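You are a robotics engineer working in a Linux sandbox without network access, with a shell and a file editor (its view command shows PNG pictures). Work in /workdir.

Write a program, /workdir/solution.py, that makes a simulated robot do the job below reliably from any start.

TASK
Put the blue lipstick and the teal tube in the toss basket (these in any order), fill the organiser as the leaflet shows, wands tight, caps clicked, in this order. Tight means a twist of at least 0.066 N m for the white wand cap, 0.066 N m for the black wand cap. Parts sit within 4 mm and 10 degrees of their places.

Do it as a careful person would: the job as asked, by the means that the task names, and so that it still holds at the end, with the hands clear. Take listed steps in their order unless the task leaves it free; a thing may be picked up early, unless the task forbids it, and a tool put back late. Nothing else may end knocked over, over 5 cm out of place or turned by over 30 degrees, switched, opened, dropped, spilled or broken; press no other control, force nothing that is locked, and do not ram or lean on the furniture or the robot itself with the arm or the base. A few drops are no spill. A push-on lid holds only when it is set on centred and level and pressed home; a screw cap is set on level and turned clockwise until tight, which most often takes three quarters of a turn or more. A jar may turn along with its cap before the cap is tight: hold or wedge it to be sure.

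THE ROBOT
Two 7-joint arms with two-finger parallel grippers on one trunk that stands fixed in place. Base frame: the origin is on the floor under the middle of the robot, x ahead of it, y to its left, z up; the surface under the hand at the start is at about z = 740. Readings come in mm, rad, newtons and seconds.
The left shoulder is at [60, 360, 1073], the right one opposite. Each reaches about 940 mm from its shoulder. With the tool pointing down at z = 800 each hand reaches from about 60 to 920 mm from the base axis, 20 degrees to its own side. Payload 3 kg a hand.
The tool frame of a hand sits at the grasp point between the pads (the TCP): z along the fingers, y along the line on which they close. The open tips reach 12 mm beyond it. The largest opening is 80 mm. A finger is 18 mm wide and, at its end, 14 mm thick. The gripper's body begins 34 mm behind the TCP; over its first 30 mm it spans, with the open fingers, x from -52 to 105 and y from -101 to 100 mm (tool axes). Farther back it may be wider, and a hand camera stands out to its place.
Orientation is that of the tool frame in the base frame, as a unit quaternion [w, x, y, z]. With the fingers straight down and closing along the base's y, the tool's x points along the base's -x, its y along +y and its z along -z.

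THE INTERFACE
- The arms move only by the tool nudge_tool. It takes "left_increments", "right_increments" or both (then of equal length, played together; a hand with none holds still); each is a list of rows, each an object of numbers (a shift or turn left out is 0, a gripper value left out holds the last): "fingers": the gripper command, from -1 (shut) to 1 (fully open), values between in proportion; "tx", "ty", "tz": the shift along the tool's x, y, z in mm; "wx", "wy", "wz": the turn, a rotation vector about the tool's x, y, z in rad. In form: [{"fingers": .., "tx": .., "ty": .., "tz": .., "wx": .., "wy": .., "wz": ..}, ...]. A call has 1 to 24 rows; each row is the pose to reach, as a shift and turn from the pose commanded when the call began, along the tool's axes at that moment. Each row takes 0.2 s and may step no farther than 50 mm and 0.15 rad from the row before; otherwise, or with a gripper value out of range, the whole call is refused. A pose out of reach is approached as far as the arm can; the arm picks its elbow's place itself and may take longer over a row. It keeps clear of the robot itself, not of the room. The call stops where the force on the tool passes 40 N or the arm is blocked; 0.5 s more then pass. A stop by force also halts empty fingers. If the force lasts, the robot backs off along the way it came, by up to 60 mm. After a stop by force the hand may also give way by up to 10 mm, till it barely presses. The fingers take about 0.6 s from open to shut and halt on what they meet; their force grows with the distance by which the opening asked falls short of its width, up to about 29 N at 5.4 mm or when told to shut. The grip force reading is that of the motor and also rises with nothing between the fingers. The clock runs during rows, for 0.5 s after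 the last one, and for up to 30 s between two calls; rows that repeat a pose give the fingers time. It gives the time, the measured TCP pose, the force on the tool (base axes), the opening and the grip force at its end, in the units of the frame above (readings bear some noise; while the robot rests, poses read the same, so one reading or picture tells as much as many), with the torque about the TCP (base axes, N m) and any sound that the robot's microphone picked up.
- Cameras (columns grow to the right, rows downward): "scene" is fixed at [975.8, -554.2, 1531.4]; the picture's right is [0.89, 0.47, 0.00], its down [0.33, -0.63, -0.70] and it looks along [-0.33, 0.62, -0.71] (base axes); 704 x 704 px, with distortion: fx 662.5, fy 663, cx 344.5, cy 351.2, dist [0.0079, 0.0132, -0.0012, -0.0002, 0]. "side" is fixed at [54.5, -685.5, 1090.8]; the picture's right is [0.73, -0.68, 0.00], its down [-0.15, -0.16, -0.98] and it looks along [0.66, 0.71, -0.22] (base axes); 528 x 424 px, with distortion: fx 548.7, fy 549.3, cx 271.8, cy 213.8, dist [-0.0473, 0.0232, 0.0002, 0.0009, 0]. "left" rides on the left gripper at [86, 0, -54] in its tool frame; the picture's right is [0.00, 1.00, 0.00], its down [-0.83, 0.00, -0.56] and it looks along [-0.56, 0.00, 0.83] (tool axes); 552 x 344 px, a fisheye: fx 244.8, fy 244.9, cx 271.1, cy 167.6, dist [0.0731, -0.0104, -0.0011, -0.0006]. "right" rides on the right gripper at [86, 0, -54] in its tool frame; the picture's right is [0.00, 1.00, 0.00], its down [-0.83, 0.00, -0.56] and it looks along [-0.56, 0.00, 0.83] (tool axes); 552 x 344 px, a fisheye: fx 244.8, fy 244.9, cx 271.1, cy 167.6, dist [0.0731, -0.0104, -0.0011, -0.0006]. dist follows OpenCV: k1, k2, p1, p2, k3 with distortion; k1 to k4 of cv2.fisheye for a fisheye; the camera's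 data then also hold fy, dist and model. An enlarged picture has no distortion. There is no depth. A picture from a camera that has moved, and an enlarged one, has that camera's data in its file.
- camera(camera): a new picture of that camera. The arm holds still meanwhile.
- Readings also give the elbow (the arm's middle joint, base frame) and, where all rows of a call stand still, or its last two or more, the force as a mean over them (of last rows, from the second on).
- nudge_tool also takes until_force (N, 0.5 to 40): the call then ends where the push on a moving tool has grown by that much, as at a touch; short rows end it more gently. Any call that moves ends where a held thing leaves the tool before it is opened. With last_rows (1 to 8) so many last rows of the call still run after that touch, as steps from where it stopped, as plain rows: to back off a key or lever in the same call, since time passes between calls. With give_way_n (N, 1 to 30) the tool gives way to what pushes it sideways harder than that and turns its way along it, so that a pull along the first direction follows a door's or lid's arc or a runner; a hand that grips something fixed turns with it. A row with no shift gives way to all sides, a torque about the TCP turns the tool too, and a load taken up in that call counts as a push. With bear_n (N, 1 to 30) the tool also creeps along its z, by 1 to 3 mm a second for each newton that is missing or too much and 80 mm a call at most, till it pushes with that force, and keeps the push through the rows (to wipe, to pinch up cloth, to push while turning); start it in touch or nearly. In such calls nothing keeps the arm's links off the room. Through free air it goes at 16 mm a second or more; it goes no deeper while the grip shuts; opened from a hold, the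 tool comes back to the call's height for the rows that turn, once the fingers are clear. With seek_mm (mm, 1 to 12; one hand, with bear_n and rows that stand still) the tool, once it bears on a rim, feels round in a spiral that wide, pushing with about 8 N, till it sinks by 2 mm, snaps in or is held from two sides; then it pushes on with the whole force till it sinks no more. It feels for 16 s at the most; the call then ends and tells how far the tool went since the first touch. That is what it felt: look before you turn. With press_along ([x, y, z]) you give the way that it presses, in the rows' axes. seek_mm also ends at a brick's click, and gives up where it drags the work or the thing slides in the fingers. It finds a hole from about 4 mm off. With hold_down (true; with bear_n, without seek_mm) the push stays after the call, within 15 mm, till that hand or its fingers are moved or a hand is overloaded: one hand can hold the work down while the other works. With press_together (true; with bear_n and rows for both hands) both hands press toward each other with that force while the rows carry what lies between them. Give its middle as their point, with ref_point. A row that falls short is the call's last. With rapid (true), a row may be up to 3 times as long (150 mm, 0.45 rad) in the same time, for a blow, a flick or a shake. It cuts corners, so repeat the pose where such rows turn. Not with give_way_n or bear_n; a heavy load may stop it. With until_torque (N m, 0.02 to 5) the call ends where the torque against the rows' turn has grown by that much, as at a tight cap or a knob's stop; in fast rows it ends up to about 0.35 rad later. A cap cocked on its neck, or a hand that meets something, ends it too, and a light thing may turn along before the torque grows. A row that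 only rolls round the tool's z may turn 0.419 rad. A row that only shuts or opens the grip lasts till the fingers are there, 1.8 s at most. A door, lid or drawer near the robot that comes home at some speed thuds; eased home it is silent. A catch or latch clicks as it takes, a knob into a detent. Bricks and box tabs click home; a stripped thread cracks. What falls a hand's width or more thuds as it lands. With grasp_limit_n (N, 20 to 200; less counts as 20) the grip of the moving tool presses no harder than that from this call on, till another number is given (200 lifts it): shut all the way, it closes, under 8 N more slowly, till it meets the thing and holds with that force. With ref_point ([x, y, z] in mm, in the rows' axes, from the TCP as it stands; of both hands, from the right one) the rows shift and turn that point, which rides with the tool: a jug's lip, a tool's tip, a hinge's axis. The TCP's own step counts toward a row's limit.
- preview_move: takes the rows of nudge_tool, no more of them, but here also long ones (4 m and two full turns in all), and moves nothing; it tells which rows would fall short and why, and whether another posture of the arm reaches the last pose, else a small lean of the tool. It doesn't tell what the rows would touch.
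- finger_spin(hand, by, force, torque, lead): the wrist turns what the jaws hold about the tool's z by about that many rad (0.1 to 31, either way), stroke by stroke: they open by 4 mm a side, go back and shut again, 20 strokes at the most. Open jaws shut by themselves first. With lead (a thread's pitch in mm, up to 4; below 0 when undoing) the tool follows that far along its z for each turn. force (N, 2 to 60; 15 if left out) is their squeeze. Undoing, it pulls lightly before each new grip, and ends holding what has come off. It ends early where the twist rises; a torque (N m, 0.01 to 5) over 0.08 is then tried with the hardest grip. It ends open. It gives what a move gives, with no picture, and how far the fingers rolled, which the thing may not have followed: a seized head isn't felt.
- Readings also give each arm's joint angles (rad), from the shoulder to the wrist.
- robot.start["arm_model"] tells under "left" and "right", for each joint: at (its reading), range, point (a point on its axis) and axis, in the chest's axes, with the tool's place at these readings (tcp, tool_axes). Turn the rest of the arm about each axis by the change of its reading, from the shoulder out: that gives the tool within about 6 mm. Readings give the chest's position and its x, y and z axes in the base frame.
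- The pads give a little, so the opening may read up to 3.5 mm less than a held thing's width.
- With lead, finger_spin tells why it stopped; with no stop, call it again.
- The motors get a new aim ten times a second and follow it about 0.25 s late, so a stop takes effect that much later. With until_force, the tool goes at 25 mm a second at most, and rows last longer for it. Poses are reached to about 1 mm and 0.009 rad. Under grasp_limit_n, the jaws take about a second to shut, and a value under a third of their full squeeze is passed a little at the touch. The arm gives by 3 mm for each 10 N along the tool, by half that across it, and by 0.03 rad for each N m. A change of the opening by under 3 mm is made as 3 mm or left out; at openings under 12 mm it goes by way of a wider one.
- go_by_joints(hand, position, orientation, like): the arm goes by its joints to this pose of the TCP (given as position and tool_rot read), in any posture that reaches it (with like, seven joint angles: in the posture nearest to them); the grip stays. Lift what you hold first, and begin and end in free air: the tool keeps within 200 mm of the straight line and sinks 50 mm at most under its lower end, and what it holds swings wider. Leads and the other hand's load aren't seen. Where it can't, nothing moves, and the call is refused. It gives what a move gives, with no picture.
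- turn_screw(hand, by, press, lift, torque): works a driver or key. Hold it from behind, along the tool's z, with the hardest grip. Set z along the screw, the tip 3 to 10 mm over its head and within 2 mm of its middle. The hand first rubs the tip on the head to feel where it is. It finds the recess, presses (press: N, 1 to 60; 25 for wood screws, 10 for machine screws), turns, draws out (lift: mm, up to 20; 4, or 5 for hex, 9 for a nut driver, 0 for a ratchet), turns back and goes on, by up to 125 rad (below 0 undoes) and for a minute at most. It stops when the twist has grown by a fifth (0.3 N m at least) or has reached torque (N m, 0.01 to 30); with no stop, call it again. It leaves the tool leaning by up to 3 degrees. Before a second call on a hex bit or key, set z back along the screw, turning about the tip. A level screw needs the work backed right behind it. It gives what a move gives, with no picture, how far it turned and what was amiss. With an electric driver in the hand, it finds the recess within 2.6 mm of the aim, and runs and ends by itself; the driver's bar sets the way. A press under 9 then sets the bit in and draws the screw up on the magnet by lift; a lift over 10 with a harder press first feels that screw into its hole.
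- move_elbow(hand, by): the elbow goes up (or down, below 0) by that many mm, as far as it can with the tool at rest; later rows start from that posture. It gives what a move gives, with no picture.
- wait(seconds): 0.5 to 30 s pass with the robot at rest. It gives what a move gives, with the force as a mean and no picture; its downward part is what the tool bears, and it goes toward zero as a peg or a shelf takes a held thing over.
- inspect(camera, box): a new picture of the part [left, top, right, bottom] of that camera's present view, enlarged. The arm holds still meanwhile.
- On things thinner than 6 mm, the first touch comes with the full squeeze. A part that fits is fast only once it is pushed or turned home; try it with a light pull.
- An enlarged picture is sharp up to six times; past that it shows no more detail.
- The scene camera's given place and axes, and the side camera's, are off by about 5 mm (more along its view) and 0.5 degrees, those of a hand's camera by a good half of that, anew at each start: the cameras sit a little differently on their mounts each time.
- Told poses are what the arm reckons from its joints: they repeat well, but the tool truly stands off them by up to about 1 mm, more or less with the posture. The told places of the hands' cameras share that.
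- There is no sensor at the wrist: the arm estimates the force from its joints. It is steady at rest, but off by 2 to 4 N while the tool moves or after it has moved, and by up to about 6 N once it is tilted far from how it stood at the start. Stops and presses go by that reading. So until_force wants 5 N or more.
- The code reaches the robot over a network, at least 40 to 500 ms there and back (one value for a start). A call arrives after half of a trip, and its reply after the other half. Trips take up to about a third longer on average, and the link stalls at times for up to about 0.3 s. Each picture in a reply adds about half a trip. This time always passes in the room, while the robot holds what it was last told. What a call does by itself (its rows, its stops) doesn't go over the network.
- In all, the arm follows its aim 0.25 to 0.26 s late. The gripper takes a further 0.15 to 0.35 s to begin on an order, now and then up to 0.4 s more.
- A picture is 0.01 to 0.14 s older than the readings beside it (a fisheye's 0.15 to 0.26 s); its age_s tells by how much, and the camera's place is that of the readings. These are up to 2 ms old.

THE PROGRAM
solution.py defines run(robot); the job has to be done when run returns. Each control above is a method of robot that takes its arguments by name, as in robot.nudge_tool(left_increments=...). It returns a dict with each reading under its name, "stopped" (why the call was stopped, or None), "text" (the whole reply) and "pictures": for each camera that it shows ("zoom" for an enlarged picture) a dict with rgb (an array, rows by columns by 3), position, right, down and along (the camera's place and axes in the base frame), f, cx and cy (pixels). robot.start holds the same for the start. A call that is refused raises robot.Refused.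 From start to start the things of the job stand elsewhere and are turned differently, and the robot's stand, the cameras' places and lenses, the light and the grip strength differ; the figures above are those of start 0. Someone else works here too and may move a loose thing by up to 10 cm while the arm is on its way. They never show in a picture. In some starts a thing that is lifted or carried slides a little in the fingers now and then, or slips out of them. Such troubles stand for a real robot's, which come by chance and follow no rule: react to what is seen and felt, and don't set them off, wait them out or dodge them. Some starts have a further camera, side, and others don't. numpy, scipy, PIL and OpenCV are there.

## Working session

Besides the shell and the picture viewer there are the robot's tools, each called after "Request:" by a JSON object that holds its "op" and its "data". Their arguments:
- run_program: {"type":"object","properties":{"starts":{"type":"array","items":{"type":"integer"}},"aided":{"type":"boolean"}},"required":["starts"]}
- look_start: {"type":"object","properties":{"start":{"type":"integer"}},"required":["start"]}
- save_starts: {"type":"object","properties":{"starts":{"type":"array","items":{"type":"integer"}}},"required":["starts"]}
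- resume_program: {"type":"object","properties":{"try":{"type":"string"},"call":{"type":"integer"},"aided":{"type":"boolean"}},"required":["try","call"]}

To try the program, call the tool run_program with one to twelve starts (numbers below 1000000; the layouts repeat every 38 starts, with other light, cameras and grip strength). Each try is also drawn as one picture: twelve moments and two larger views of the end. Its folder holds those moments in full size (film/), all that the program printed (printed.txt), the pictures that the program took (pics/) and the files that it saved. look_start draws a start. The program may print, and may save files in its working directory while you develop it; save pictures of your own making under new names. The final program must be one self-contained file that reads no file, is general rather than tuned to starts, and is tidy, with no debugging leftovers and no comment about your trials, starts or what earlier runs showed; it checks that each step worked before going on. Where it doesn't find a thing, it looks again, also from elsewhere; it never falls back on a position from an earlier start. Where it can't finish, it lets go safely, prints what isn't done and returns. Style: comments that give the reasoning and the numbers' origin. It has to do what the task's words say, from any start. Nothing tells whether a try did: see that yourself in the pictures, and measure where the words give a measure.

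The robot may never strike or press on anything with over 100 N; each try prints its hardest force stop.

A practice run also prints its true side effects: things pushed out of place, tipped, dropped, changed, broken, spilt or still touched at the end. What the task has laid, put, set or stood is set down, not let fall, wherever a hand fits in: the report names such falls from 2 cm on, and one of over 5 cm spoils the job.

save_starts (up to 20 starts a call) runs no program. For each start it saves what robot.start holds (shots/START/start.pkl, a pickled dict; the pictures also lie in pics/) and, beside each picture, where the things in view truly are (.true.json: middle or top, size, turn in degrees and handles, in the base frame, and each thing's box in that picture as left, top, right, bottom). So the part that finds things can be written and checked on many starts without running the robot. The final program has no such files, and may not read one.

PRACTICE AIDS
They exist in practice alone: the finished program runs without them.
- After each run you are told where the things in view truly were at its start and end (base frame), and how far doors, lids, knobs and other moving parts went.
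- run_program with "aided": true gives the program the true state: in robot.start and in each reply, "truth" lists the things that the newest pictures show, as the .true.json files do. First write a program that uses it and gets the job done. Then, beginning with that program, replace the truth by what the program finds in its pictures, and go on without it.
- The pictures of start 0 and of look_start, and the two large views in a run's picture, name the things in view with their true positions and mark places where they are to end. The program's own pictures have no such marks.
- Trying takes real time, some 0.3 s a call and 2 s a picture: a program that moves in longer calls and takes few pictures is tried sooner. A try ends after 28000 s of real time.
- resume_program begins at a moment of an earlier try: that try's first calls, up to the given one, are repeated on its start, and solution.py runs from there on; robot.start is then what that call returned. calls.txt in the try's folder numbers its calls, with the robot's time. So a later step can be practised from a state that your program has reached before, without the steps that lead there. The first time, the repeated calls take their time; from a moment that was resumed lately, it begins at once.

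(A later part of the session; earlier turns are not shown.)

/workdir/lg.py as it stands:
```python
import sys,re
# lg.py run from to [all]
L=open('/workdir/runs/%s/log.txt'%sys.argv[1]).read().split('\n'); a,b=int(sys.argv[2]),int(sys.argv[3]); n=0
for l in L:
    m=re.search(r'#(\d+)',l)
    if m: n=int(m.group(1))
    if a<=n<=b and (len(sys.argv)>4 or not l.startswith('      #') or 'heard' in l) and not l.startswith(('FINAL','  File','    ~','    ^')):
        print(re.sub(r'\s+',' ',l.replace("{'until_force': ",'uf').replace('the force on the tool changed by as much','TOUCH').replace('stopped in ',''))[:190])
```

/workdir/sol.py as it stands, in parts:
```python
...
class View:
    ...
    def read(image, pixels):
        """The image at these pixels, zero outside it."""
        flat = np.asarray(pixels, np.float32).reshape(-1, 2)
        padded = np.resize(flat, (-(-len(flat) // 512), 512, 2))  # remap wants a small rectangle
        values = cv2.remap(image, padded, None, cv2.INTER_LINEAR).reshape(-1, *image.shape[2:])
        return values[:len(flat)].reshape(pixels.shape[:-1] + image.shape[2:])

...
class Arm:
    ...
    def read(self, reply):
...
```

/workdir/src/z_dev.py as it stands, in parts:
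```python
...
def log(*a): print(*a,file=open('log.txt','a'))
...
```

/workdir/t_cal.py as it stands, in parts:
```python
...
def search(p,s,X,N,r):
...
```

Request:
{"op": "run_program", "data": {"starts": [32,33,35,37,42,44,48,49], "aided": true}}

```text
start 32: the program ran to its end; ended at 2193 s after 1132 calls; force stops 0; side effects: none; picture: runs/025_start32/film.png
truly, at the start (base frame, mm): blue lipstick middle [557.0, 306.0, 770.0], turned 73.0 degrees; toss basket top [658.0, -265.0, 742.0], turned -90.0 degrees; teal tube middle [732.0, 336.0, 781.0], turned -68.0 degrees; marble organiser middle [765.0, 100.0, 755.0], turned 66.0 degrees; gold satin lipstick middle [567.0, 143.0, 774.0], turned -35.0 degrees; black satin lipstick middle [687.0, 272.0, 774.0], turned -42.0 degrees; red satin lipstick middle [472.0, 2.0, 774.0], turned 27.0 degrees; green satin lipstick middle [684.0, 353.0, 778.0], turned 23.0 degrees; pink lip cream middle [757.0, -157.0, 773.0], turned -34.0 degrees; orange lip cream middle [624.0, -48.0, 789.0], turned -108.0 degrees; purple lip cream middle [568.0, 50.0, 773.0], turned 4.0 degrees; brown lip cream middle [632.0, -130.0, 789.0], turned -120.0 degrees; gold lipstick cap middle [855.0, 430.0, 762.0], turned -106.0 degrees; black lipstick cap middle [504.0, 103.0, 762.0], turned 73.0 degrees; red lipstick cap middle [648.0, 88.0, 762.0], turned 171.0 degrees; white wand cap middle [751.0, -57.0, 795.0], turned -78.0 degrees
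truly, at the end (base frame, mm): blue lipstick middle [663.0, -294.0, 753.0], turned -34.0 degrees; toss basket top [658.0, -267.0, 742.0], turned -91.0 degrees; teal tube middle [732.0, 336.0, 781.0], turned -69.0 degrees; marble organiser middle [765.0, 100.0, 755.0], turned 66.0 degrees; gold satin lipstick middle [759.0, 38.0, 784.0], turned 10.0 degrees; black satin lipstick middle [776.0, 81.0, 798.0], turned -39.0 degrees; red satin lipstick middle [450.0, -44.0, 750.0], turned -27.0 degrees; green satin lipstick middle [793.0, 232.0, 750.0], turned -24.0 degrees; pink lip cream middle [717.0, 54.0, 783.0], turned -23.0 degrees; orange lip cream middle [734.0, 92.0, 799.0], turned -25.0 degrees; purple lip cream middle [750.0, 129.0, 783.0], turned -113.0 degrees; brown lip cream middle [764.0, 165.0, 799.0], turned -114.0 degrees; gold lipstick cap middle [781.0, 121.0, 792.0], turned 108.0 degrees; black lipstick cap middle [583.0, 109.0, 750.0], turned 36.0 degrees; red lipstick cap middle [646.0, 85.0, 762.0], turned 171.0 degrees; white wand cap middle [717.0, 54.0, 808.0], turned -114.0 degrees
Not done: blue lipstick, teal tube, pink lip cream, orange lip cream, purple lip cream, brown lip cream, white wand cap, black wand cap, gold lipstick, black lipstick, red lipstick, green lipstick, gold cap, black cap, red cap.
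done 0/15 calls 1121 real 1819 cpu 72

start 33: the program ran to its end; ended at 2743 s after 1257 calls; force stops 0; side effects: none; picture: runs/025_start33/film.png
truly, at the start (base frame, mm): blue lipstick middle [499.0, 222.0, 770.0], turned -10.0 degrees; toss basket top [621.0, -239.0, 742.0], turned -54.0 degrees; teal tube middle [738.0, 195.0, 781.0], turned -78.0 degrees; marble organiser middle [709.0, 64.0, 755.0], turned -34.0 degrees; gold satin lipstick middle [676.0, 210.0, 774.0], turned 11.0 degrees; black satin lipstick middle [759.0, 327.0, 774.0], turned -11.0 degrees; red satin lipstick middle [628.0, -59.0, 774.0], turned 62.0 degrees; green satin lipstick middle [854.0, 170.0, 778.0], turned -101.0 degrees; pink lip cream middle [623.0, -117.0, 773.0], turned -37.0 degrees; orange lip cream middle [735.0, -78.0, 789.0], turned -128.0 degrees; purple lip cream middle [875.0, -262.0, 773.0], turned 120.0 degrees; brown lip cream middle [787.0, -214.0, 789.0], turned -83.0 degrees; gold lipstick cap middle [801.0, -93.0, 762.0], turned 68.0 degrees; black lipstick cap middle [755.0, 271.0, 762.0], turned 45.0 degrees; red lipstick cap middle [517.0, 123.0, 762.0], turned -16.0 degrees; white wand cap middle [848.0, -150.0, 795.0], turned -85.0 degrees
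truly, at the end (base frame, mm): blue lipstick middle [514.0, 215.0, 750.0], turned 69.0 degrees; toss basket top [621.0, -239.0, 742.0], turned -54.0 degrees; teal tube middle [606.0, -220.0, 783.0], turned -54.0 degrees; marble organiser middle [709.0, 64.0, 755.0], turned -34.0 degrees; gold satin lipstick middle [644.0, 78.0, 804.0], turned -38.0 degrees; black satin lipstick middle [680.0, 59.0, 784.0], turned 57.0 degrees; red satin lipstick middle [714.0, 36.0, 784.0], turned 9.0 degrees; green satin lipstick middle [746.0, 14.0, 788.0], turned -48.0 degrees; pink lip cream middle [652.0, 89.0, 785.0], turned -124.0 degrees; orange lip cream middle [707.0, 96.0, 799.0], turned -124.0 degrees; purple lip cream middle [461.0, -1.0, 749.0], turned 8.0 degrees; brown lip cream middle [773.0, 53.0, 799.0], turned -34.0 degrees; gold lipstick cap middle [471.0, 130.0, 750.0], turned -39.0 degrees; black lipstick cap middle [704.0, 120.0, 792.0], turned 52.0 degrees; red lipstick cap middle [619.0, 78.0, 792.0], turned -68.0 degrees; white wand cap middle [667.0, 185.0, 749.0], turned -142.0 degrees
Not done: blue lipstick, teal tube, pink lip cream, orange lip cream, purple lip cream, brown lip cream, white wand cap, black wand cap, gold lipstick, black lipstick, red lipstick, green lipstick, gold cap, black cap, red cap.
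done 0/15 calls 1244 real 2146 cpu 92

start 35: the program ran to its end; ended at 2120 s after 1107 calls; force stops 0; side effects: none; picture: runs/025_start35/film.png
truly, at the start (base frame, mm): blue lipstick middle [569.0, 245.0, 770.0], turned 164.0 degrees; toss basket top [560.0, -147.0, 742.0], turned -115.0 degrees; teal tube middle [841.0, 278.0, 781.0], turned -75.0 degrees; marble organiser middle [625.0, 59.0, 755.0], turned 96.0 degrees; gold satin lipstick middle [800.0, 214.0, 774.0], turned 82.0 degrees; black satin lipstick middle [482.0, 37.0, 774.0], turned 64.0 degrees; red satin lipstick middle [787.0, 108.0, 774.0], turned -127.0 degrees; green satin lipstick middle [708.0, 262.0, 778.0], turned -111.0 degrees; pink lip cream middle [841.0, -130.0, 773.0], turned 79.0 degrees; orange lip cream middle [672.0, -95.0, 789.0], turned -87.0 degrees; purple lip cream middle [512.0, 143.0, 773.0], turned 32.0 degrees; brown lip cream middle [742.0, -33.0, 789.0], turned -115.0 degrees; gold lipstick cap middle [684.0, 406.0, 762.0], turned -73.0 degrees; black lipstick cap middle [815.0, -3.0, 762.0], turned 35.0 degrees; red lipstick cap middle [518.0, 290.0, 762.0], turned 44.0 degrees; white wand cap middle [755.0, -100.0, 795.0], turned -78.0 degrees
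truly, at the end (base frame, mm): blue lipstick middle [550.0, -135.0, 753.0], turned -6.0 degrees; toss basket top [560.0, -147.0, 742.0], turned -116.0 degrees; teal tube middle [573.0, -126.0, 783.0], turned -15.0 degrees; marble organiser middle [625.0, 59.0, 755.0], turned 96.0 degrees; gold satin lipstick middle [650.0, 2.0, 784.0], turned -149.0 degrees; black satin lipstick middle [527.0, 78.0, 750.0], turned 133.0 degrees; red satin lipstick middle [370.0, -11.0, 774.0], turned 162.0 degrees; green satin lipstick middle [639.0, 121.0, 788.0], turned -102.0 degrees; pink lip cream middle [604.0, -3.0, 783.0], turned 6.0 degrees; orange lip cream middle [602.0, 36.0, 799.0], turned 6.0 degrees; purple lip cream middle [578.0, 90.0, 803.0], turned 11.0 degrees; brown lip cream middle [593.0, 115.0, 799.0], turned -83.0 degrees; gold lipstick cap middle [650.0, 2.0, 805.0], turned 9.0 degrees; black lipstick cap middle [779.0, 14.0, 762.0], turned 17.0 degrees; red lipstick cap middle [518.0, 290.0, 762.0], turned 44.0 degrees; white wand cap middle [604.0, -3.0, 808.0], turned -85.0 degrees
Not done: blue lipstick, teal tube, pink lip cream, orange lip cream, purple lip cream, brown lip cream, white wand cap, black wand cap, gold lipstick, black lipstick, red lipstick, green lipstick, gold cap, black cap, red cap.
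done 0/15 calls 1096 real 1656 cpu 89

start 37: the program ran to its end; ended at 2409 s after 1128 calls; force stops 0; side effects: none; picture: runs/025_start37/film.png
truly, at the start (base frame, mm): blue lipstick middle [724.0, 88.0, 770.0], turned 2.0 degrees; toss basket top [567.0, -281.0, 742.0], turned 173.0 degrees; teal tube middle [665.0, 192.0, 781.0], turned -99.0 degrees; marble organiser middle [595.0, 57.0, 755.0], turned -90.0 degrees; gold satin lipstick middle [655.0, 359.0, 774.0], turned 72.0 degrees; black satin lipstick middle [481.0, 59.0, 774.0], turned -155.0 degrees; red satin lipstick middle [477.0, 134.0, 774.0], turned 95.0 degrees; green satin lipstick middle [758.0, 24.0, 778.0], turned 82.0 degrees; pink lip cream middle [490.0, -117.0, 773.0], turned -66.0 degrees; orange lip cream middle [605.0, -134.0, 789.0], turned -66.0 degrees; purple lip cream middle [434.0, 108.0, 773.0], turned 125.0 degrees; brown lip cream middle [662.0, -116.0, 789.0], turned -92.0 degrees; gold lipstick cap middle [687.0, 42.0, 762.0], turned 164.0 degrees; black lipstick cap middle [700.0, 360.0, 762.0], turned -51.0 degrees; red lipstick cap middle [694.0, 303.0, 762.0], turned 125.0 degrees; white wand cap middle [714.0, -55.0, 795.0], turned -77.0 degrees
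truly, at the end (base frame, mm): blue lipstick middle [589.0, -271.0, 772.0], turned 14.0 degrees; toss basket top [569.0, -277.0, 742.0], turned 176.0 degrees; teal tube middle [662.0, 190.0, 781.0], turned -99.0 degrees; marble organiser middle [595.0, 57.0, 755.0], turned -90.0 degrees; gold satin lipstick middle [575.0, 117.0, 784.0], turned 98.0 degrees; black satin lipstick middle [523.0, 58.0, 764.0], turned -147.0 degrees; red satin lipstick middle [576.0, 37.0, 784.0], turned 88.0 degrees; green satin lipstick middle [576.0, -3.0, 788.0], turned 101.0 degrees; pink lip cream middle [621.0, 121.0, 784.0], turned -90.0 degrees; orange lip cream middle [622.0, 100.0, 805.0], turned 0.0 degrees; purple lip cream middle [622.0, 37.0, 783.0], turned 169.0 degrees; brown lip cream middle [621.0, -3.0, 799.0], turned 0.0 degrees; gold lipstick cap middle [575.0, 117.0, 805.0], turned -66.0 degrees; black lipstick cap middle [576.0, 78.0, 772.0], turned -37.0 degrees; red lipstick cap middle [656.0, 214.0, 762.0], turned 81.0 degrees; white wand cap middle [714.0, -55.0, 795.0], turned -78.0 degrees
Not done: blue lipstick, teal tube, pink lip cream, orange lip cream, purple lip cream, brown lip cream, white wand cap, black wand cap, gold lipstick, black lipstick, red lipstick, green lipstick, gold cap, black cap, red cap.
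done 0/15 calls 1117 real 1839 cpu 78

start 42: the program ran to its end; ended at 2109 s after 1175 calls; force stops 0; side effects: none; picture: runs/025_start42/film.png
truly, at the start (base frame, mm): blue lipstick middle [430.0, 259.0, 770.0], turned 55.0 degrees; toss basket top [549.0, -241.0, 742.0], turned -140.0 degrees; teal tube middle [696.0, 194.0, 781.0], turned -67.0 degrees; marble organiser middle [668.0, 19.0, 755.0], turned -94.0 degrees; gold satin lipstick middle [606.0, 394.0, 774.0], turned 158.0 degrees; black satin lipstick middle [528.0, 71.0, 774.0], turned -22.0 degrees; red satin lipstick middle [736.0, -141.0, 774.0], turned -75.0 degrees; green satin lipstick middle [690.0, 298.0, 778.0], turned -96.0 degrees; pink lip cream middle [560.0, -80.0, 773.0], turned -161.0 degrees; orange lip cream middle [691.0, -148.0, 789.0], turned -123.0 degrees; purple lip cream middle [786.0, -212.0, 773.0], turned 89.0 degrees; brown lip cream middle [715.0, -198.0, 789.0], turned -96.0 degrees; gold lipstick cap middle [808.0, 393.0, 762.0], turned -176.0 degrees; black lipstick cap middle [804.0, 7.0, 762.0], turned 45.0 degrees; red lipstick cap middle [775.0, 295.0, 762.0], turned -77.0 degrees; white wand cap middle [791.0, -87.0, 795.0], turned -82.0 degrees
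truly, at the end (base frame, mm): blue lipstick middle [530.0, -257.0, 772.0], turned 23.0 degrees; toss basket top [549.0, -241.0, 742.0], turned -140.0 degrees; teal tube middle [567.0, -225.0, 783.0], turned -54.0 degrees; marble organiser middle [668.0, 19.0, 755.0], turned -94.0 degrees; gold satin lipstick middle [653.0, 80.0, 784.0], turned 132.0 degrees; black satin lipstick middle [650.0, 39.0, 784.0], turned -103.0 degrees; red satin lipstick middle [647.0, 1.0, 784.0], turned -25.0 degrees; green satin lipstick middle [369.0, 2.0, 778.0], turned -136.0 degrees; pink lip cream middle [699.0, 76.0, 783.0], turned 176.0 degrees; orange lip cream middle [696.0, 38.0, 799.0], turned 175.0 degrees; purple lip cream middle [688.0, -113.0, 749.0], turned -93.0 degrees; brown lip cream middle [771.0, -202.0, 749.0], turned -95.0 degrees; gold lipstick cap middle [653.0, 80.0, 805.0], turned 157.0 degrees; black lipstick cap middle [650.0, 39.0, 805.0], turned 148.0 degrees; red lipstick cap middle [678.0, 71.0, 780.0], turned 177.0 degrees; white wand cap middle [791.0, -87.0, 795.0], turned -82.0 degrees
Not done: blue lipstick, teal tube, pink lip cream, orange lip cream, purple lip cream, brown lip cream, white wand cap, black wand cap, gold lipstick, black lipstick, red lipstick, green lipstick, gold cap, black cap, red cap.
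done 0/15 calls 1163 real 1669 cpu 87

start 44: the program ran to its end; ended at 2405 s after 1214 calls; force stops 0; side effects: none; picture: runs/025_start44/film.png
truly, at the start (base frame, mm): blue lipstick middle [552.0, 61.0, 770.0], turned 39.0 degrees; toss basket top [608.0, -215.0, 742.0], turned -90.0 degrees; teal tube middle [580.0, 273.0, 781.0], turned -58.0 degrees; marble organiser middle [684.0, 98.0, 755.0], turned 7.0 degrees; gold satin lipstick middle [723.0, 318.0, 774.0], turned -62.0 degrees; black satin lipstick middle [598.0, 188.0, 774.0], turned -100.0 degrees; red satin lipstick middle [481.0, 52.0, 774.0], turned 59.0 degrees; green satin lipstick middle [678.0, 237.0, 778.0], turned -59.0 degrees; pink lip cream middle [478.0, 143.0, 773.0], turned 18.0 degrees; orange lip cream middle [560.0, -55.0, 789.0], turned -97.0 degrees; purple lip cream middle [522.0, -167.0, 773.0], turned 41.0 degrees; brown lip cream middle [667.0, 9.0, 789.0], turned -101.0 degrees; gold lipstick cap middle [845.0, 382.0, 762.0], turned -85.0 degrees; black lipstick cap middle [802.0, 466.0, 762.0], turned 12.0 degrees; red lipstick cap middle [565.0, 374.0, 762.0], turned 124.0 degrees; white wand cap middle [720.0, -57.0, 795.0], turned -93.0 degrees
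truly, at the end (base frame, mm): blue lipstick middle [607.0, -242.0, 772.0], turned 89.0 degrees; toss basket top [608.0, -215.0, 742.0], turned -90.0 degrees; teal tube middle [509.0, 263.0, 746.0], turned -34.0 degrees; marble organiser middle [684.0, 98.0, 755.0], turned 7.0 degrees; gold satin lipstick middle [627.0, 70.0, 784.0], turned -83.0 degrees; black satin lipstick middle [668.0, 77.0, 784.0], turned -72.0 degrees; red satin lipstick middle [707.0, 80.0, 784.0], turned 104.0 degrees; green satin lipstick middle [746.0, 86.0, 788.0], turned -57.0 degrees; pink lip cream middle [563.0, 14.0, 749.0], turned -137.0 degrees; orange lip cream middle [661.0, 121.0, 799.0], turned -82.0 degrees; purple lip cream middle [370.0, -31.0, 773.0], turned -4.0 degrees; brown lip cream middle [741.0, 132.0, 799.0], turned -82.0 degrees; gold lipstick cap middle [627.0, 70.0, 805.0], turned -45.0 degrees; black lipstick cap middle [746.0, 305.0, 762.0], turned 14.0 degrees; red lipstick cap middle [566.0, 373.0, 762.0], turned 124.0 degrees; white wand cap middle [709.0, 15.0, 749.0], turned -63.0 degrees
Not done: blue lipstick, teal tube, pink lip cream, orange lip cream, purple lip cream, brown lip cream, white wand cap, black wand cap, gold lipstick, black lipstick, red lipstick, green lipstick, gold cap, black cap, red cap.
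done 0/15 calls 1202 real 1993 cpu 65

start 48: the program ran to its end; ended at 2380 s after 1183 calls; force stops 1, the hardest at 40 N; side effects: none; picture: runs/025_start48/film.png
truly, at the start (base frame, mm): blue lipstick middle [729.0, 288.0, 770.0], turned -57.0 degrees; toss basket top [788.0, -182.0, 742.0], turned 168.0 degrees; teal tube middle [825.0, 337.0, 781.0], turned -37.0 degrees; marble organiser middle [600.0, 122.0, 755.0], turned 171.0 degrees; gold satin lipstick middle [452.0, 245.0, 774.0], turned 81.0 degrees; black satin lipstick middle [801.0, 173.0, 774.0], turned 54.0 degrees; red satin lipstick middle [823.0, 224.0, 774.0], turned -144.0 degrees; green satin lipstick middle [769.0, 467.0, 778.0], turned -180.0 degrees; pink lip cream middle [520.0, -110.0, 773.0], turned 147.0 degrees; orange lip cream middle [600.0, 29.0, 789.0], turned -66.0 degrees; purple lip cream middle [844.0, 172.0, 773.0], turned 88.0 degrees; brown lip cream middle [588.0, -23.0, 789.0], turned -81.0 degrees; gold lipstick cap middle [619.0, 283.0, 762.0], turned -105.0 degrees; black lipstick cap middle [747.0, 170.0, 762.0], turned -176.0 degrees; red lipstick cap middle [504.0, 315.0, 762.0], turned 19.0 degrees; white wand cap middle [754.0, -35.0, 795.0], turned -104.0 degrees
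truly, at the end (base frame, mm): blue lipstick middle [813.0, -188.0, 772.0], turned 129.0 degrees; teal tube middle [434.0, 161.0, 746.0], turned 125.0 degrees; marble organiser middle [600.0, 122.0, 755.0], turned 171.0 degrees; gold satin lipstick middle [500.0, 227.0, 750.0], turned 84.0 degrees; black satin lipstick middle [786.0, 172.0, 774.0], turned 72.0 degrees; red satin lipstick middle [667.0, 225.0, 750.0], turned 131.0 degrees; green satin lipstick middle [545.0, 152.0, 788.0], turned 127.0 degrees; pink lip cream middle [655.0, 87.0, 783.0], turned 170.0 degrees; orange lip cream middle [615.0, 92.0, 799.0], turned -100.0 degrees; purple lip cream middle [750.0, 146.0, 773.0], turned 87.0 degrees; brown lip cream middle [370.0, -1.0, 789.0], turned -89.0 degrees; gold lipstick cap middle [621.0, 283.0, 762.0], turned -104.0 degrees; black lipstick cap middle [645.0, 150.0, 792.0], turned 169.0 degrees; red lipstick cap middle [567.0, 189.0, 762.0], turned -15.0 degrees; white wand cap middle [676.0, 179.0, 779.0], turned -99.0 degrees; black wand cap middle [473.0, -145.0, 749.0], turned 81.0 degrees
Not done: blue lipstick, teal tube, pink lip cream, orange lip cream, purple lip cream, brown lip cream, white wand cap, black wand cap, gold lipstick, black lipstick, red lipstick, green lipstick, gold cap, black cap, red cap.
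done 0/15 calls 1171 real 1810 cpu 69

start 49: the program ran to its end; ended at 2075 s after 1085 calls; force stops 0; side effects: none; picture: runs/025_start49/film.png
truly, at the start (base frame, mm): blue lipstick middle [759.0, 287.0, 770.0], turned 94.0 degrees; toss basket top [679.0, -236.0, 742.0], turned 19.0 degrees; teal tube middle [673.0, 391.0, 781.0], turned -53.0 degrees; marble organiser middle [542.0, 52.0, 755.0], turned -39.0 degrees; gold satin lipstick middle [622.0, 215.0, 774.0], turned 180.0 degrees; black satin lipstick middle [679.0, 254.0, 774.0], turned -168.0 degrees; red satin lipstick middle [548.0, 227.0, 774.0], turned -92.0 degrees; green satin lipstick middle [686.0, 178.0, 778.0], turned -121.0 degrees; pink lip cream middle [757.0, -83.0, 773.0], turned 51.0 degrees; orange lip cream middle [697.0, 11.0, 789.0], turned -60.0 degrees; purple lip cream middle [763.0, -12.0, 773.0], turned 126.0 degrees; brown lip cream middle [567.0, -152.0, 789.0], turned -97.0 degrees; gold lipstick cap middle [770.0, 79.0, 762.0], turned -150.0 degrees; black lipstick cap middle [764.0, 376.0, 762.0], turned 91.0 degrees; red lipstick cap middle [399.0, 145.0, 762.0], turned 128.0 degrees; white wand cap middle [685.0, -52.0, 795.0], turned -88.0 degrees
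truly, at the end (base frame, mm): blue lipstick middle [692.0, 158.0, 750.0], turned 135.0 degrees; toss basket top [679.0, -236.0, 742.0], turned 19.0 degrees; teal tube middle [606.0, 372.0, 746.0], turned 82.0 degrees; marble organiser middle [542.0, 52.0, 755.0], turned -39.0 degrees; gold satin lipstick middle [483.0, 75.0, 784.0], turned 141.0 degrees; black satin lipstick middle [370.0, -20.0, 774.0], turned 137.0 degrees; red satin lipstick middle [545.0, 24.0, 784.0], turned -157.0 degrees; green satin lipstick middle [686.0, 180.0, 778.0], turned -119.0 degrees; pink lip cream middle [717.0, -51.0, 773.0], turned 31.0 degrees; orange lip cream middle [543.0, 83.0, 799.0], turned -39.0 degrees; purple lip cream middle [573.0, 60.0, 783.0], turned 50.0 degrees; brown lip cream middle [605.0, 34.0, 799.0], turned -129.0 degrees; gold lipstick cap middle [483.0, 75.0, 805.0], turned 164.0 degrees; black lipstick cap middle [513.0, 49.0, 772.0], turned 70.0 degrees; red lipstick cap middle [399.0, 145.0, 762.0], turned 128.0 degrees; white wand cap middle [498.0, 167.0, 749.0], turned -53.0 degrees
Not done: blue lipstick, teal tube, pink lip cream, orange lip cream, purple lip cream, brown lip cream, white wand cap, black wand cap, gold lipstick, black lipstick, red lipstick, green lipstick, gold cap, black cap, red cap.
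done 0/15 calls 1074 real 1665 cpu 73
```

```bash
cd /workdir && python - <<'E'
import re,glob
for d in sorted(glob.glob('runs/025_*'))+sorted(glob.glob('runs/024_*')):
    L=open(d+'/log.txt').read().split('\n'); drop=''
    for l in L:
        if 'DROP' in l: m=re.search(r'from foot \[(.*?)\] to hand \[(.*?)\]',l); drop=[int(float(x)) for x in m.group(2).split(',')]
        if 'FELL' in l and 'centre' in l:
            t=eval(re.search(r'\{.*\}',l).group(0)); ol=[int(float(x)) for x in re.search(r'local \[(.*)\]',l).group(1).split()]
            c=t['centre']; print(d[5:8]+d[14:].rjust(3),t['name'][:14].ljust(14),[int(x) for x in c],'tilt',t['tilt'],'org',ol,'away %d'%((c[0]-drop[0])**2+(c[1]-drop[1])**2)**.5,'h',drop[2])
        elif 'FELL' in l: print(d[5:],l)
E
grep -h "SKIP\|Traceback" runs/025_*/log.txt | grep -v slipped | sort | uniq -c; grep -c unwind runs/025_*/log.txt
```

```text
025 32 blue lipstick  [663, -294, 753] tilt 90 org [-401, -65, 13] away 6 h 914
025 32 teal tube      [732, 336, 781] tilt 0 org [202, 125, 41] away 29 h 911
025 32 pink lip cream [717, 57, 783] tilt 0 org [-59, 26, 43] away 1 h 825
025 32 purple lip cre [750, 129, 783] tilt 0 org [20, 25, 43] away 1 h 832
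025_start32   FELL unknown black wand cap
025 32 black satin li [774, 81, 799] tilt 40 org [-13, -16, 59] away 8 h 923
025 32 red satin lips [450, -44, 750] tilt 90 org [-258, 229, 10] away 124 h 952
025 32 green satin li [793, 232, 750] tilt 90 org [132, 27, 10] away 75 h 940
025 32 gold lipstick  [781, 121, 792] tilt 0 org [26, -6, 52] away 57 h 909
025 32 black lipstick [583, 109, 750] tilt 89 org [-64, 169, 10] away 157 h 936
025 32 red lipstick c [646, 85, 762] tilt 0 org [-61, 102, 22] away 17 h 916
025 33 blue lipstick  [514, 215, 750] tilt 90 org [-245, 15, 10] away 156 h 906
025 33 pink lip cream [659, 98, 779] tilt 90 org [-59, 0, 39] away 25 h 918
025 33 orange lip cre [707, 96, 799] tilt 0 org [-18, 25, 59] away 2 h 861
025 33 purple lip cre [461, -1, 749] tilt 90 org [-167, -192, 9] away 19 h 896
025 33 white wand cap [667, 185, 749] tilt 90 org [-101, 77, 9] away 66 h 904
025_start33   FELL unknown black wand cap
025 33 gold satin lip [644, 79, 804] tilt 25 org [-61, -24, 64] away 5 h 819
025 33 black satin li [680, 59, 784] tilt 0 org [-20, -20, 44] away 1 h 831
025 33 red satin lips [714, 36, 784] tilt 0 org [20, -20, 44] away 1 h 830
025 33 green satin li [746, 14, 788] tilt 0 org [59, -19, 48] away 2 h 815
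025 33 gold lipstick  [471, 130, 750] tilt 90 org [-233, -78, 10] away 171 h 903
025 33 black lipstick [704, 120, 792] tilt 0 org [-34, 44, 52] away 67 h 902
025 33 red lipstick c [619, 78, 792] tilt 0 org [-81, -38, 52] away 57 h 899
025 35 blue lipstick  [553, -136, 753] tilt 90 org [-186, 90, 13] away 33 h 844
025 35 teal tube      [573, -126, 783] tilt 0 org [-178, 69, 43] away 1 h 802
025 35 orange lip cre [602, 36, 799] tilt 0 org [-20, 24, 59] away 2 h 954
025 35 purple lip cre [578, 90, 803] tilt 0 org [35, 43, 63] away 22 h 918
025 35 brown lip crea [593, 115, 799] tilt 0 org [59, 26, 59] away 1 h 866
025_start35   FELL unknown black wand cap
025 35 gold satin lip [650, 2, 784] tilt 0 org [-58, -19, 44] away 1 h 832
025 35 black satin li [527, 78, 750] tilt 90 org [29, 95, 10] away 54 h 907
025 35 gold lipstick  [650, 2, 805] tilt 0 org [-58, -19, 65] away 1 h 866
025 35 black lipstick [779, 14, 762] tilt 0 org [-58, -149, 22] away 51 h 901
025 35 red lipstick c [518, 290, 762] tilt 0 org [241, 84, 22] away 163 h 897
025 37 blue lipstick  [589, -271, 772] tilt 0 org [327, -8, 32] away 10 h 813
025 37 teal tube      [662, 190, 781] tilt 0 org [-132, 67, 41] away 163 h 933
025 37 orange lip cre [622, 100, 805] tilt 36 org [-42, 26, 65] away 23 h 954
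025 37 purple lip cre [622, 37, 783] tilt 0 org [20, 26, 43] away 1 h 826
025 37 white wand cap [714, -55, 795] tilt 0 org [112, 118, 55] away 116 h 936
025_start37   FELL unknown black wand cap
025 37 black satin li [523, 58, 764] tilt 62 org [-1, -72, 24] away 54 h 918
025 37 green satin li [576, -3, 788] tilt 0 org [60, -19, 48] away 0 h 848
025 37 gold lipstick  [575, 117, 805] tilt 0 org [-59, -20, 65] away 1 h 859
025 37 black lipstick [576, 78, 772] tilt 0 org [-20, -19, 32] away 1 h 867
025 37 red lipstick c [656, 214, 762] tilt 0 org [-156, 61, 22] away 55 h 895
025 42 blue lipstick  [530, -257, 772] tilt 0 org [284, -118, 32] away 0 h 835
025 42 teal tube      [567, -225, 783] tilt 0 org [249, -83, 43] away 1 h 808
025 42 pink lip cream [699, 76, 783] tilt 0 org [-59, 26, 43] away 1 h 833
025 42 orange lip cre [696, 38, 799] tilt 0 org [-20, 25, 59] away 1 h 858
025 42 purple lip cre [688, -113, 749] tilt 90 org [130, 28, 9] away 111 h 866
025 42 brown lip crea [771, -202, 749] tilt 90 org [213, 117, 9] away 106 h 942
025 42 white wand cap [791, -87, 795] tilt 0 org [97, 129, 55] away 112 h 937
025_start42   FELL unknown black wand cap
025 42 red satin lips [647, 1, 784] tilt 0 org [20, -20, 44] away 1 h 830
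025 42 gold lipstick  [653, 79, 805] tilt 0 org [-59, -19, 65] away 1 h 842
025 42 black lipstick [651, 40, 805] tilt 0 org [-20, -18, 65] away 0 h 904
025 42 red lipstick c [678, 71, 780] tilt 89 org [-53, 5, 40] away 77 h 902
025 44 blue lipstick  [607, -242, 772] tilt 0 org [-120, -328, 32] away 4 h 918
025 44 teal tube      [531, 151, 746] tilt 98 org [-146, 71, 6] away 136 h 914
025 44 pink lip cream [563, 14, 749] tilt 90 org [-131, -69, 9] away 118 h 919
025 44 brown lip crea [740, 131, 799] tilt 0 org [59, 24, 59] away 1 h 869
025 44 white wand cap [709, 15, 749] tilt 90 org [13, -86, 9] away 34 h 934
025 44 black wand cap [720, -100, 795] tilt 0 org [9, -202, 55] away 113 h 950
025 44 black satin li [668, 77, 784] tilt 0 org [-19, -19, 44] away 1 h 830
025 44 red satin lips [707, 80, 784] tilt 0 org [19, -21, 44] away 1 h 815
025 44 green satin li [746, 86, 788] tilt 0 org [59, -20, 48] away 0 h 812
025 44 gold lipstick  [627, 70, 805] tilt 0 org [-60, -21, 65] away 1 h 866
025 44 black lipstick [746, 305, 762] tilt 0 org [87, 196, 22] away 118 h 910
025 44 red lipstick c [566, 373, 762] tilt 0 org [-82, 287, 22] away 79 h 909
025 48 teal tube      [530, 116, 811] tilt 0 org [68, 16, 71] away 154 h 905
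025 48 pink lip cream [655, 87, 783] tilt 0 org [-58, 25, 43] away 1 h 831
025 48 purple lip cre [750, 146, 773] tilt 0 org [-143, -48, 33] away 157 h 928
025 48 white wand cap [671, 179, 779] tilt 90 org [-59, -67, 39] away 93 h 944
025 48 black wand cap [473, -145, 749] tilt 90 org [84, 283, 9] away 102 h 992
025 48 gold satin lip [500, 227, 750] tilt 90 org [116, -87, 10] away 46 h 905
025 48 black satin li [786, 172, 774] tilt 0 org [-174, -78, 34] away 28 h 908
025 48 red satin lips [667, 225, 750] tilt 90 org [-48, -112, 10] away 99 h 918
025 48 green satin li [545, 152, 788] tilt 0 org [59, -21, 48] away 2 h 814
025 48 gold lipstick  [621, 283, 762] tilt 0 org [5, -163, 22] away 53 h 891
025 48 black lipstick [645, 150, 792] tilt 0 org [-39, -35, 52] away 21 h 903
025 48 red lipstick c [567, 189, 762] tilt 0 org [43, -61, 22] away 42 h 904
025 49 blue lipstick  [694, 157, 750] tilt 90 org [50, 176, 10] away 87 h 930
025 49 teal tube      [606, 372, 746] tilt 98 org [-153, 287, 6] away 115 h 935
025 49 pink lip cream [717, -51, 773] tilt 0 org [200, 30, 33] away 92 h 918
025 49 orange lip cre [543, 86, 799] tilt 0 org [-21, 25, 59] away 2 h 858
025 49 brown lip crea [605, 34, 799] tilt 0 org [59, 26, 59] away 1 h 861
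025 49 white wand cap [498, 167, 749] tilt 90 org [-107, 61, 9] away 59 h 903
025_start49   FELL unknown black wand cap
025 49 gold satin lip [483, 74, 784] tilt 0 org [-60, -21, 44] away 1 h 818
025 49 red satin lips [545, 24, 784] tilt 0 org [20, -21, 44] away 0 h 830
025 49 gold lipstick  [483, 75, 805] tilt 0 org [-60, -20, 65] away 2 h 858
025 49 black lipstick [513, 49, 772] tilt 0 org [-21, -21, 32] away 2 h 833
024 20 blue lipstick  [516, -87, 772] tilt 0 org [-245, 209, 32] away 1 h 829
024 20 orange lip cre [734, 106, 799] tilt 0 org [-18, 27, 59] away 2 h 862
024 20 brown lip crea [749, 183, 799] tilt 0 org [60, 24, 59] away 1 h 868
024 20 white wand cap [729, 66, 808] tilt 0 org [-58, 24, 68] away 0 h 865
      1   SKIP black lipstick the black lipstick is not seen in the hand
      1   SKIP brown lip cream a move was stopped: stopped in row 3 (right hand): the force on the tool passed its limit at 40 N (the readings are from after the stop); the commanded pose is now the measured one
      1   SKIP green lipstick the left arm fell short of a pose
      1   SKIP purple lip cream there is no clear way for the hand
      1   SKIP red cap the left arm fell short of a pose
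      1   SKIP red lipstick the left arm fell short of a pose
runs/025_start32/log.txt:1
runs/025_start33/log.txt:3
runs/025_start35/log.txt:5
runs/025_start37/log.txt:4
runs/025_start42/log.txt:4
runs/025_start44/log.txt:4
runs/025_start48/log.txt:5
runs/025_start49/log.txt:2Traceback (most recent call last):
  File "<stdin>", line 7, in <module>
AttributeError: 'NoneType' object has no attribute 'group'
```

```bash
cd /workdir && grep -n "fell short\|passed its limit\|no clear way\|not seen in the hand" runs/025_*/log.txt | grep TROUBLE | cut -c1-120
```

```text
runs/025_start35/log.txt:498:  TROUBLE #762 the left arm fell short of a pose
runs/025_start42/log.txt:553:  TROUBLE #850 the left arm fell short of a pose
runs/025_start44/log.txt:215:  TROUBLE #340 there is no clear way for the hand
runs/025_start44/log.txt:719:  TROUBLE #1105 the left arm fell short of a pose
runs/025_start48/log.txt:265:  TROUBLE #388 a move was stopped: stopped in row 3 (right hand): the force on the tool pas
runs/025_start48/log.txt:342:  TROUBLE #493 the right arm fell short of a pose
runs/025_start49/log.txt:489:  TROUBLE #754 the black lipstick is not seen in the hand
runs/025_start49/log.txt:705:  TROUBLE #1066 the left arm fell short of a pose
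runs/025_start49/log.txt:708:  TROUBLE #1068 the left arm fell short of a pose
```

```bash
cd /workdir && python lg.py 025_start35 752 763 a | cut -c1-170; echo; python lg.py 025_start42 843 851 a| cut -c1-170; echo;  python lg.py 025_start44 1095 1106 a| cut -c1-170; echo; python lg.py 025_start48 378 389 a| cut -c1-170; echo; python lg.py 025_start49 1056 1069 a| cut -c1-170; echo;  python lg.py 025_start49 748 755 a| cut -c1-170; echo;  python lg.py 025_start44 330 341 a| cut -c1-170
```

```text
 #752 l 1 rows [787.5, 106.7, 831.1] y-27 F [-1.2, -1.2, 1.2] M 0.08 gap 30.1 J 0.2 0.1 -0.1 -0.1 e1185 
 #753 l 8 rows uf8} [786.7, 107.0, 792.6] y-27 F [1.0, 0.2, 1.0] M -0.07 gap 30.1 J 0.2 0.1 -0.1 -0.1 e1165 
 #754 l 3 rows {'grasp_limit_n': 200} f=-1.00 [786.5, 107.0, 792.3] y-27 F [1.0, 0.3, 1.0] M -0.05 gap 14.2 J 0.2 0.1 -0.1 -0.1 e1165 
 gripped True 14.2
 #756 l 3 rows [786.3, 106.9, 812.4] y-27 F [0.1, -2.0, -0.3] M -0.13 gap 14.2 J 0.2 0.1 -0.1 -0.1 e1177 
 put to organiser [642.9 79.7 750. ]
 #757 l 23 rows [652.1, 84.2, 917.1] y-154 F [1.0, -0.1, -0.5] M -0.08 gap 14.1 J -0.1 0.6 -0.4 -2.1 e1293 
 #759 examine_load red lipstick q 0.85 shift [ 0.9 -0.4 0.2] err [-0.6 -0.2 -0.1] dyaw 0 ttilt 1 like 0.78
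 #759 examine organiser q 0.82 shift [0. 0.5 0. ] err [-0. -0.6 -0. ] dyaw -1 ttilt 0 
 #760 l 7 rows [643.7, 80.9, 838.0] y-155 F [-1.4, 3.7, 16.2] M -0.1 gap 14.1 J -0.1 0.6 -0.4 -2.0 e1261 
 ~~ #760 slid red satin lipstick [-0.1 0. 2.4] tilt 2 expected 1 foot z 786 held 10s
 TROUBLE #762 the left arm fell short of a pose
 SKIP red lipstick the left arm fell short of a pose

 #843 l 3 rows {'grasp_limit_n': 200} f=-1.00 [689.9, 296.7, 809.5] y-54 F [0.7, -0.4, -0.5] M -0.08 gap 19.3 J -0.3 0.4 -0.4 -0.6 e1269 
 gripped True 19.3
 #845 l 3 rows [689.3, 296.8, 829.8] y-54 F [-0.1, -0.5, -0.5] M -0.07 gap 19.1 J -0.3 0.4 -0.4 -0.6 e1280 
 put to organiser [644.7 -39. 750. ]
 #846 l 14 rows [643.3, -38.7, 934.7] y-94 F [-0.6, 0.0, -0.5] M -0.08 gap 19.1 J 0.1 0.6 -0.5 -0.8 e1263 
 #848 examine_load green lipstick q 0.84 shift [ 1.2 -0. 0.3] err [ 0.3 -1.3 -0.6] dyaw -0 ttilt 1 like 0.82
 #848 examine organiser q 0.81 shift [-0.7 -1.2 -0. ] err [ 0.3 -0.7 -0. ] dyaw -0 ttilt 0 
 #849 l 3 rows [643.5, -42.3, 856.6] y-94 F [-1.7, -1.8, 14.8] M -0.11 gap 19.1 J 0.1 0.6 -0.6 -0.7 e1227 
 TROUBLE #850 the left arm fell short of a pose
 SKIP green lipstick the left arm fell short of a pose

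 #1097 l 13 rows [746.5, 345.9, 832.7] y-90 F [0.1, -0.9, -0.3] M -0.19 gap 79.9 J -0.5 0.5 0.2 -1.9 e1232 
 #1101 l 22 rows [711.0, 284.8, 831.3] y30 F [-0.7, -1.5, 1.9] M -0.18 gap 79.9 J 1.0 -0.8 0.7 0.3 e1235 
 #1104 l 13 rows [747.8, 263.7, 839.2] y90 F [-0.5, 0.0, 16.6] M -0.08 gap 79.9 J 1.0 -1.1 0.7 1.5 e1136 
 TROUBLE #1105 the left arm fell short of a pose
 #1106 l 22 rows [563.7, 371.9, 889.9] y-30 F [1.7, -0.8, -0.9] M -0.21 gap 79.9 J 1.0 -1.0 0.3 -0.8 e1360 

 #378 examine brown lip cream q 0.75 shift [-0.2 0.1 0. ] err [ 0.4 0.1 -0. ] dyaw 0 ttilt 0 like 0.52
 #379 r 1 rows [588.7, -22.2, 861.7] y-261 F [1.5, 2.5, -1.2] M 0.16 gap 29.4 J 0.7 -0.1 0.1 -1.2 e1307 
 #380 r 7 rows uf8} [589.1, -23.3, 829.4] y-261 F [0.8, 1.2, -2.4] M 0.29 gap 29.4 J 0.6 -0.1 0.1 -1.2 e1293 
 #381 r 3 rows {'grasp_limit_n': 200} f=-1.00 [589.1, -23.3, 829.4] y-261 F [1.4, 1.7, -1.4] M 0.26 gap 18.6 J 0.6 -0.1 0.1 -1.2 e1293 
 gripped True 18.6
 #383 r 3 rows [588.9, -23.6, 849.1] y-261 F [1.0, 0.5, -1.6] M 0.15 gap 18.6 J 0.6 -0.1 0.1 -1.2 e1302 
 put to organiser [536.9 105.1 750. ]
 #384 r 10 rows [536.3, 105.7, 954.2] y81 F [1.0, 1.4, -2.5] M 0.11 gap 18.6 J 0.9 -0.1 0.1 -0.7 e1316 
 #387 examine_load brown lip cream q 0.75 shift [-0.5 -0.5 0.1] err [ 0.1 -0.3 0.2] dyaw -0 ttilt 0 like 0.58
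 #387 examine organiser q 0.90 shift [ 0.8 0.6 -0. ] err [ 1.1 -0.2 -0. ] dyaw -0 ttilt 0 
 #388 r 3 rows [539.7, 106.1, 939.8] y81 F [0.6, 1.4, 2.3] M -0.06 gap 18.6 J 0.9 -0.1 0.1 -0.7 e1311 ['row 3 (right hand): the force on the tool passed its limit ']
 ~~ #388 slid brown lip cream [-0.9 0.7 2.3] tilt 1 expected 0 foot z 851 held 8s
 TROUBLE #388 a move was stopped: row 3 (right hand): the force on the tool passed its limit at 40 N (the readings are from after the stop); the commanded pose is now the
 SKIP brown lip cream a move was stopped: row 3 (right hand): the force on the tool passed its limit at 40 N (the readings are from after the stop); the commanded pose is

 #1056 l 17 rows [514.2, 48.9, 891.8] y30 F [-1.6, -1.4, -0.7] M 0.04 gap 79.9 J 1.3 -0.7 0.4 0.9 e1347 
 #1059 l 17 rows [330.0, 500.1, 1028.4] y0 F [-1.7, -2.7, 0.3] M 0.0 gap 79.9 J 0.5 -0.9 -0.8 0.2 e1250 
 #1060 r 18 rows [512.8, 8.6, 841.3] y90 F [-1.6, -1.3, 0.2] M 0.17 gap 79.9 J 0.7 -0.0 1.2 -1.9 e1325 
 #1063 r 18 rows [331.1, -500.7, 1030.0] y0 F [-0.5, -0.1, -0.1] M 0.32 gap 79.9 J -0.4 -0.1 -0.1 -0.4 e1358 
 #1064 l 18 rows [514.5, 88.7, 857.5] y-90 F [1.5, 0.8, 38.4] M 0.06 gap 79.9 J 2.2 -1.9 -1.2 -0.5 e1198 
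 !! #1064 moved orange lip cream [543. 86. 799.] -> [546. 83. 799.] tilt 4 yaw -40.0
 TROUBLE #1066 the left arm fell short of a pose
 #1067 l 18 rows [339.0, 497.6, 1030.7] y0 F [0.1, -1.8, -0.3] M -0.13 gap 79.9 J 0.5 -0.9 -0.8 0.2 e1271 
 !! #1067 moved orange lip cream [545. 83. 799.] -> [543. 83. 799.] tilt 0 yaw -39.0
 TROUBLE #1068 the left arm fell short of a pose
 SKIP red cap the left arm fell short of a pose

 #748 l 18 rows [514.2, 51.0, 917.9] y-129 F [-0.9, -1.2, -0.5] M -0.1 gap 13.7 J -0.1 0.7 -0.3 -1.5 e1357 
 #750 examine_load black lipstick q 0.87 shift [-0. 0.5 -1. ] err [-0.1 -0. -1.1] dyaw -0 ttilt 0 like 0.43
 #750 examine organiser q 0.79 shift [-0.1 0.3 -0. ] err [ 0.7 0.8 -0. ] dyaw -0 ttilt 0 
 #751 l 3 rows [515.1, 49.2, 832.8] y-130 F [-0.2, -0.3, -0.4] M -0.07 gap 13.7 J 0.0 0.6 -0.5 -1.3 e1321 
 TROUBLE #754 the black lipstick is not seen in the hand
 #754 examine_load black lipstick q 0.24 shift [-0.1 0. 0.1] err [-0.1 0.4 -1.2] dyaw -0 ttilt 0 like 0.03
 SKIP black lipstick the black lipstick is not seen in the hand

 #330 examine purple lip cream q 0.78 shift [0.5 0.4 0. ] err [-1. 0.3 -0. ] dyaw 1 ttilt 0 like 0.68
 grip purple lip cream left [ 521. -166.7 793. ] yaw -48 tilt 25 cost 1.5
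 #331 l 3 rows f=-0.27 [330.0, 500.9, 1027.7] y-0 F [0.5, -1.3, -1.2] M -0.26 gap 29.5 J 0.1 -0.6 -0.5 -0.1 e1329 
 #332 r 15 rows [329.7, -499.1, 1031.1] y0 F [0.5, 1.8, 0.4] M -0.16 gap 79.8 J -0.2 -0.2 -0.2 -0.3 e1355 
 #333 l 21 rows [522.1, -166.1, 830.7] y-48 F [-0.9, 0.5, 0.0] M -0.06 gap 29.5 J 0.9 -0.0 -0.0 0.0 e1266 
 #335 examine purple lip cream q 0.63 shift [ 1.3 -0.2 0. ] err [ 0.3 0.1 -0. ] dyaw 3 ttilt 0 like 0.73
 #336 l 1 rows [522.6, -165.9, 828.4] y-46 F [-0.8, 0.0, -0.6] M -0.19 gap 29.5 J 0.9 -0.0 -0.0 0.1 e1264 
 #337 l 8 rows uf8} [521.5, -167.3, 793.7] y-46 F [0.9, 0.3, 1.7] M -0.25 gap 29.5 J 0.9 -0.0 -0.0 0.1 e1243 
 #338 l 3 rows {'grasp_limit_n': 200} f=-1.00 [521.4, -167.2, 793.6] y-46 F [0.8, 0.2, 1.7] M -0.25 gap 18.4 J 0.9 -0.0 -0.0 0.1 e1243 
 gripped True 18.4
 #340 l 3 rows [521.2, -167.1, 813.6] y-46 F [-0.1, 0.0, -2.7] M -0.19 gap 18.4 J 0.9 -0.0 -0.0 0.1 e1256 
 put to organiser [701.2 127.6 750. ]
 TROUBLE #340 there is no clear way for the hand
 SKIP purple lip cream there is no clear way for the hand
```

```bash
cd /workdir && cat kp.py t24.py ds.py | head -120; grep -n "found" runs/025_start44/log.txt | cut -c1-200 | head -3
```

```text
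from sol import *
import pickle,sys,time,glob
from mont import mont
np.set_printoptions(precision=1,suppress=True,linewidth=200)
TN={'gold cap':'gold lipstick cap','black cap':'black lipstick cap','red cap':'red lipstick cap','gold lipstick':'gold satin lipstick','black lipstick':'black satin lipstick','red lipstick':'red satin lipstick','green lipstick':'green satin lipstick','organiser':'marble organiser','basket':'toss basket'}
def kept(run): return pickle.load(open('/workdir/runs/%s/kept.pkl'%run,'rb'))
def kview(k):
    p=dict(k['pic']); p['rgb']=cv2.imdecode(p['rgb'],1); v=View(p,k['tool'],k['white'],np.zeros(6)); v.eye,v.axes=k['eye'],k['axes']; v.usable=v._usable(); return v
def tcentre(k,name):
    t=k['T'].get(TN.get(name,name)); return None if not t else np.array(t.get('centre') or t['top'])
def overlay(v,bodies,others=(),gain=1.3):
    im=cv2.convertScaleAbs(v.picture['rgb'][...,::-1].copy(),alpha=gain)
    for b,c in zip(bodies,((0,255,0),(0,0,255),(255,0,0),(0,255,255))):
        for p in v.project(visible_edges(v,b,[o for o in others if o.name!=b.name])[0]): cv2.circle(im,(int(p[0]),int(p[1])),1,c,-1)
    return im
from mock import *
np.set_printoptions(precision=1,suppress=True)
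def room(n):
    F=Fake(n,0,0,None); sol.View=V; arms=[Arm(F,h) for h in HANDS]; R=Room(arms); R.things.update(F.B); R.sheet=F.sheet; R.bases.update({w:'stand' for w in WANDS}); R.update(R.things['stand']); grid=table_grid(np.arange(370,900,10.),np.arange(-350,500,10.)).reshape(-1,3); R.clear=grid[~under_leaflet(F.leaflet,grid,40)]; return F,R
def brute(R,name,grips,skip=()):
    b=R.things[name]; pts=R.nearby(b.foot,name,*skip); out=[]
    for arm in R.arms:
        for grip in grips:
            best=(-99,)
            for tilt in range(-60,61,3):
                for ahead in(0,4,8):
                    h=in_hand(name,grip,tilt,ahead*np.sign(tilt))
                    for yaw in range(-270,270,4):
                        p=holding(h,b.foot,yaw)
                        if arm.reaches(p):
                            c=clearances(p,hand_boxes(opening(b,p) if grip<66 else 18),pts).min()
                            if c>best[0]: best=(round(c,1),'tilt',tilt,'ahead',ahead,'yaw',yaw,'skew',round(wrap(yaw-b.yaw,90)),'str',round(arm.stretch(p)))
            print('  ',arm.hand,grip,skip,best)
if __name__=='__main__':
  for n in map(int,sys.argv[1:]):
    F,R=room(n); print(n,R.things['purple lip cream'].foot,R.things['stand'].foot)
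    for x in('pink lip cream','orange lip cream'): R.forget(x)
    brute(R,'purple lip cream',(62,69)); brute(R,'purple lip cream',(62,),('white wand cap',))
"""First surveys of past runs, offline."""
from kp import *
import re,json,os
from dev import loadpic,truth
from off import tbodies
def tool_of(p):
    A=np.array([p['right'],p['down'],p['along']]); L=np.array([[0,1,0],[-.829,0,-.559],[-.559,0,.829]])
    R=A.T@L; return p['position']-R@EYE,R,80
def first(run):
    d='/workdir/runs/%s/'%run; log=open(d+'log.txt').read(); views=[]
    for h in HANDS:
        m=re.search(r'mount %s \[(.*?)\]'%h,log); m=np.array(m.group(1).split(),float)
        P=[loadpic(f) for f in sorted(glob.glob(d+'pics/*_%s.png'%h))[1:7]]
        W=np.median([p['rgb'][60:220:4,100:450:4] for p in P],(0,1,2)); views+=[View(p,tool_of(p),W,m) for p in P]
    s=int(run.split('start')[1]); B=tbodies(truth(s%38))
    B['stand']=Body('stand',B['white wand cap'].point((22.5,0,-12)),B['white wand cap'].axes); B['black wand cap']=wand_in(B['stand'],'black wand cap')
    m=re.search(r'found \[(.*?)\]',log); leaflet=np.array(m.group(1).split(),float),np.eye(3)
    return views,B,leaflet
def runs(pat='02[0-9]_*'):
    out=[]
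    for f in sorted(glob.glob('/workdir/runs/'+pat)):
        if os.path.exists(f+'/log.txt') and 'found [' in open(f+'/log.txt').read() and len(glob.glob(f+'/pics/*_right.png'))>6: out.append(f.split('/')[-1])
    return out
35:  found [808.4 105.7 740. ] missing [] []
```

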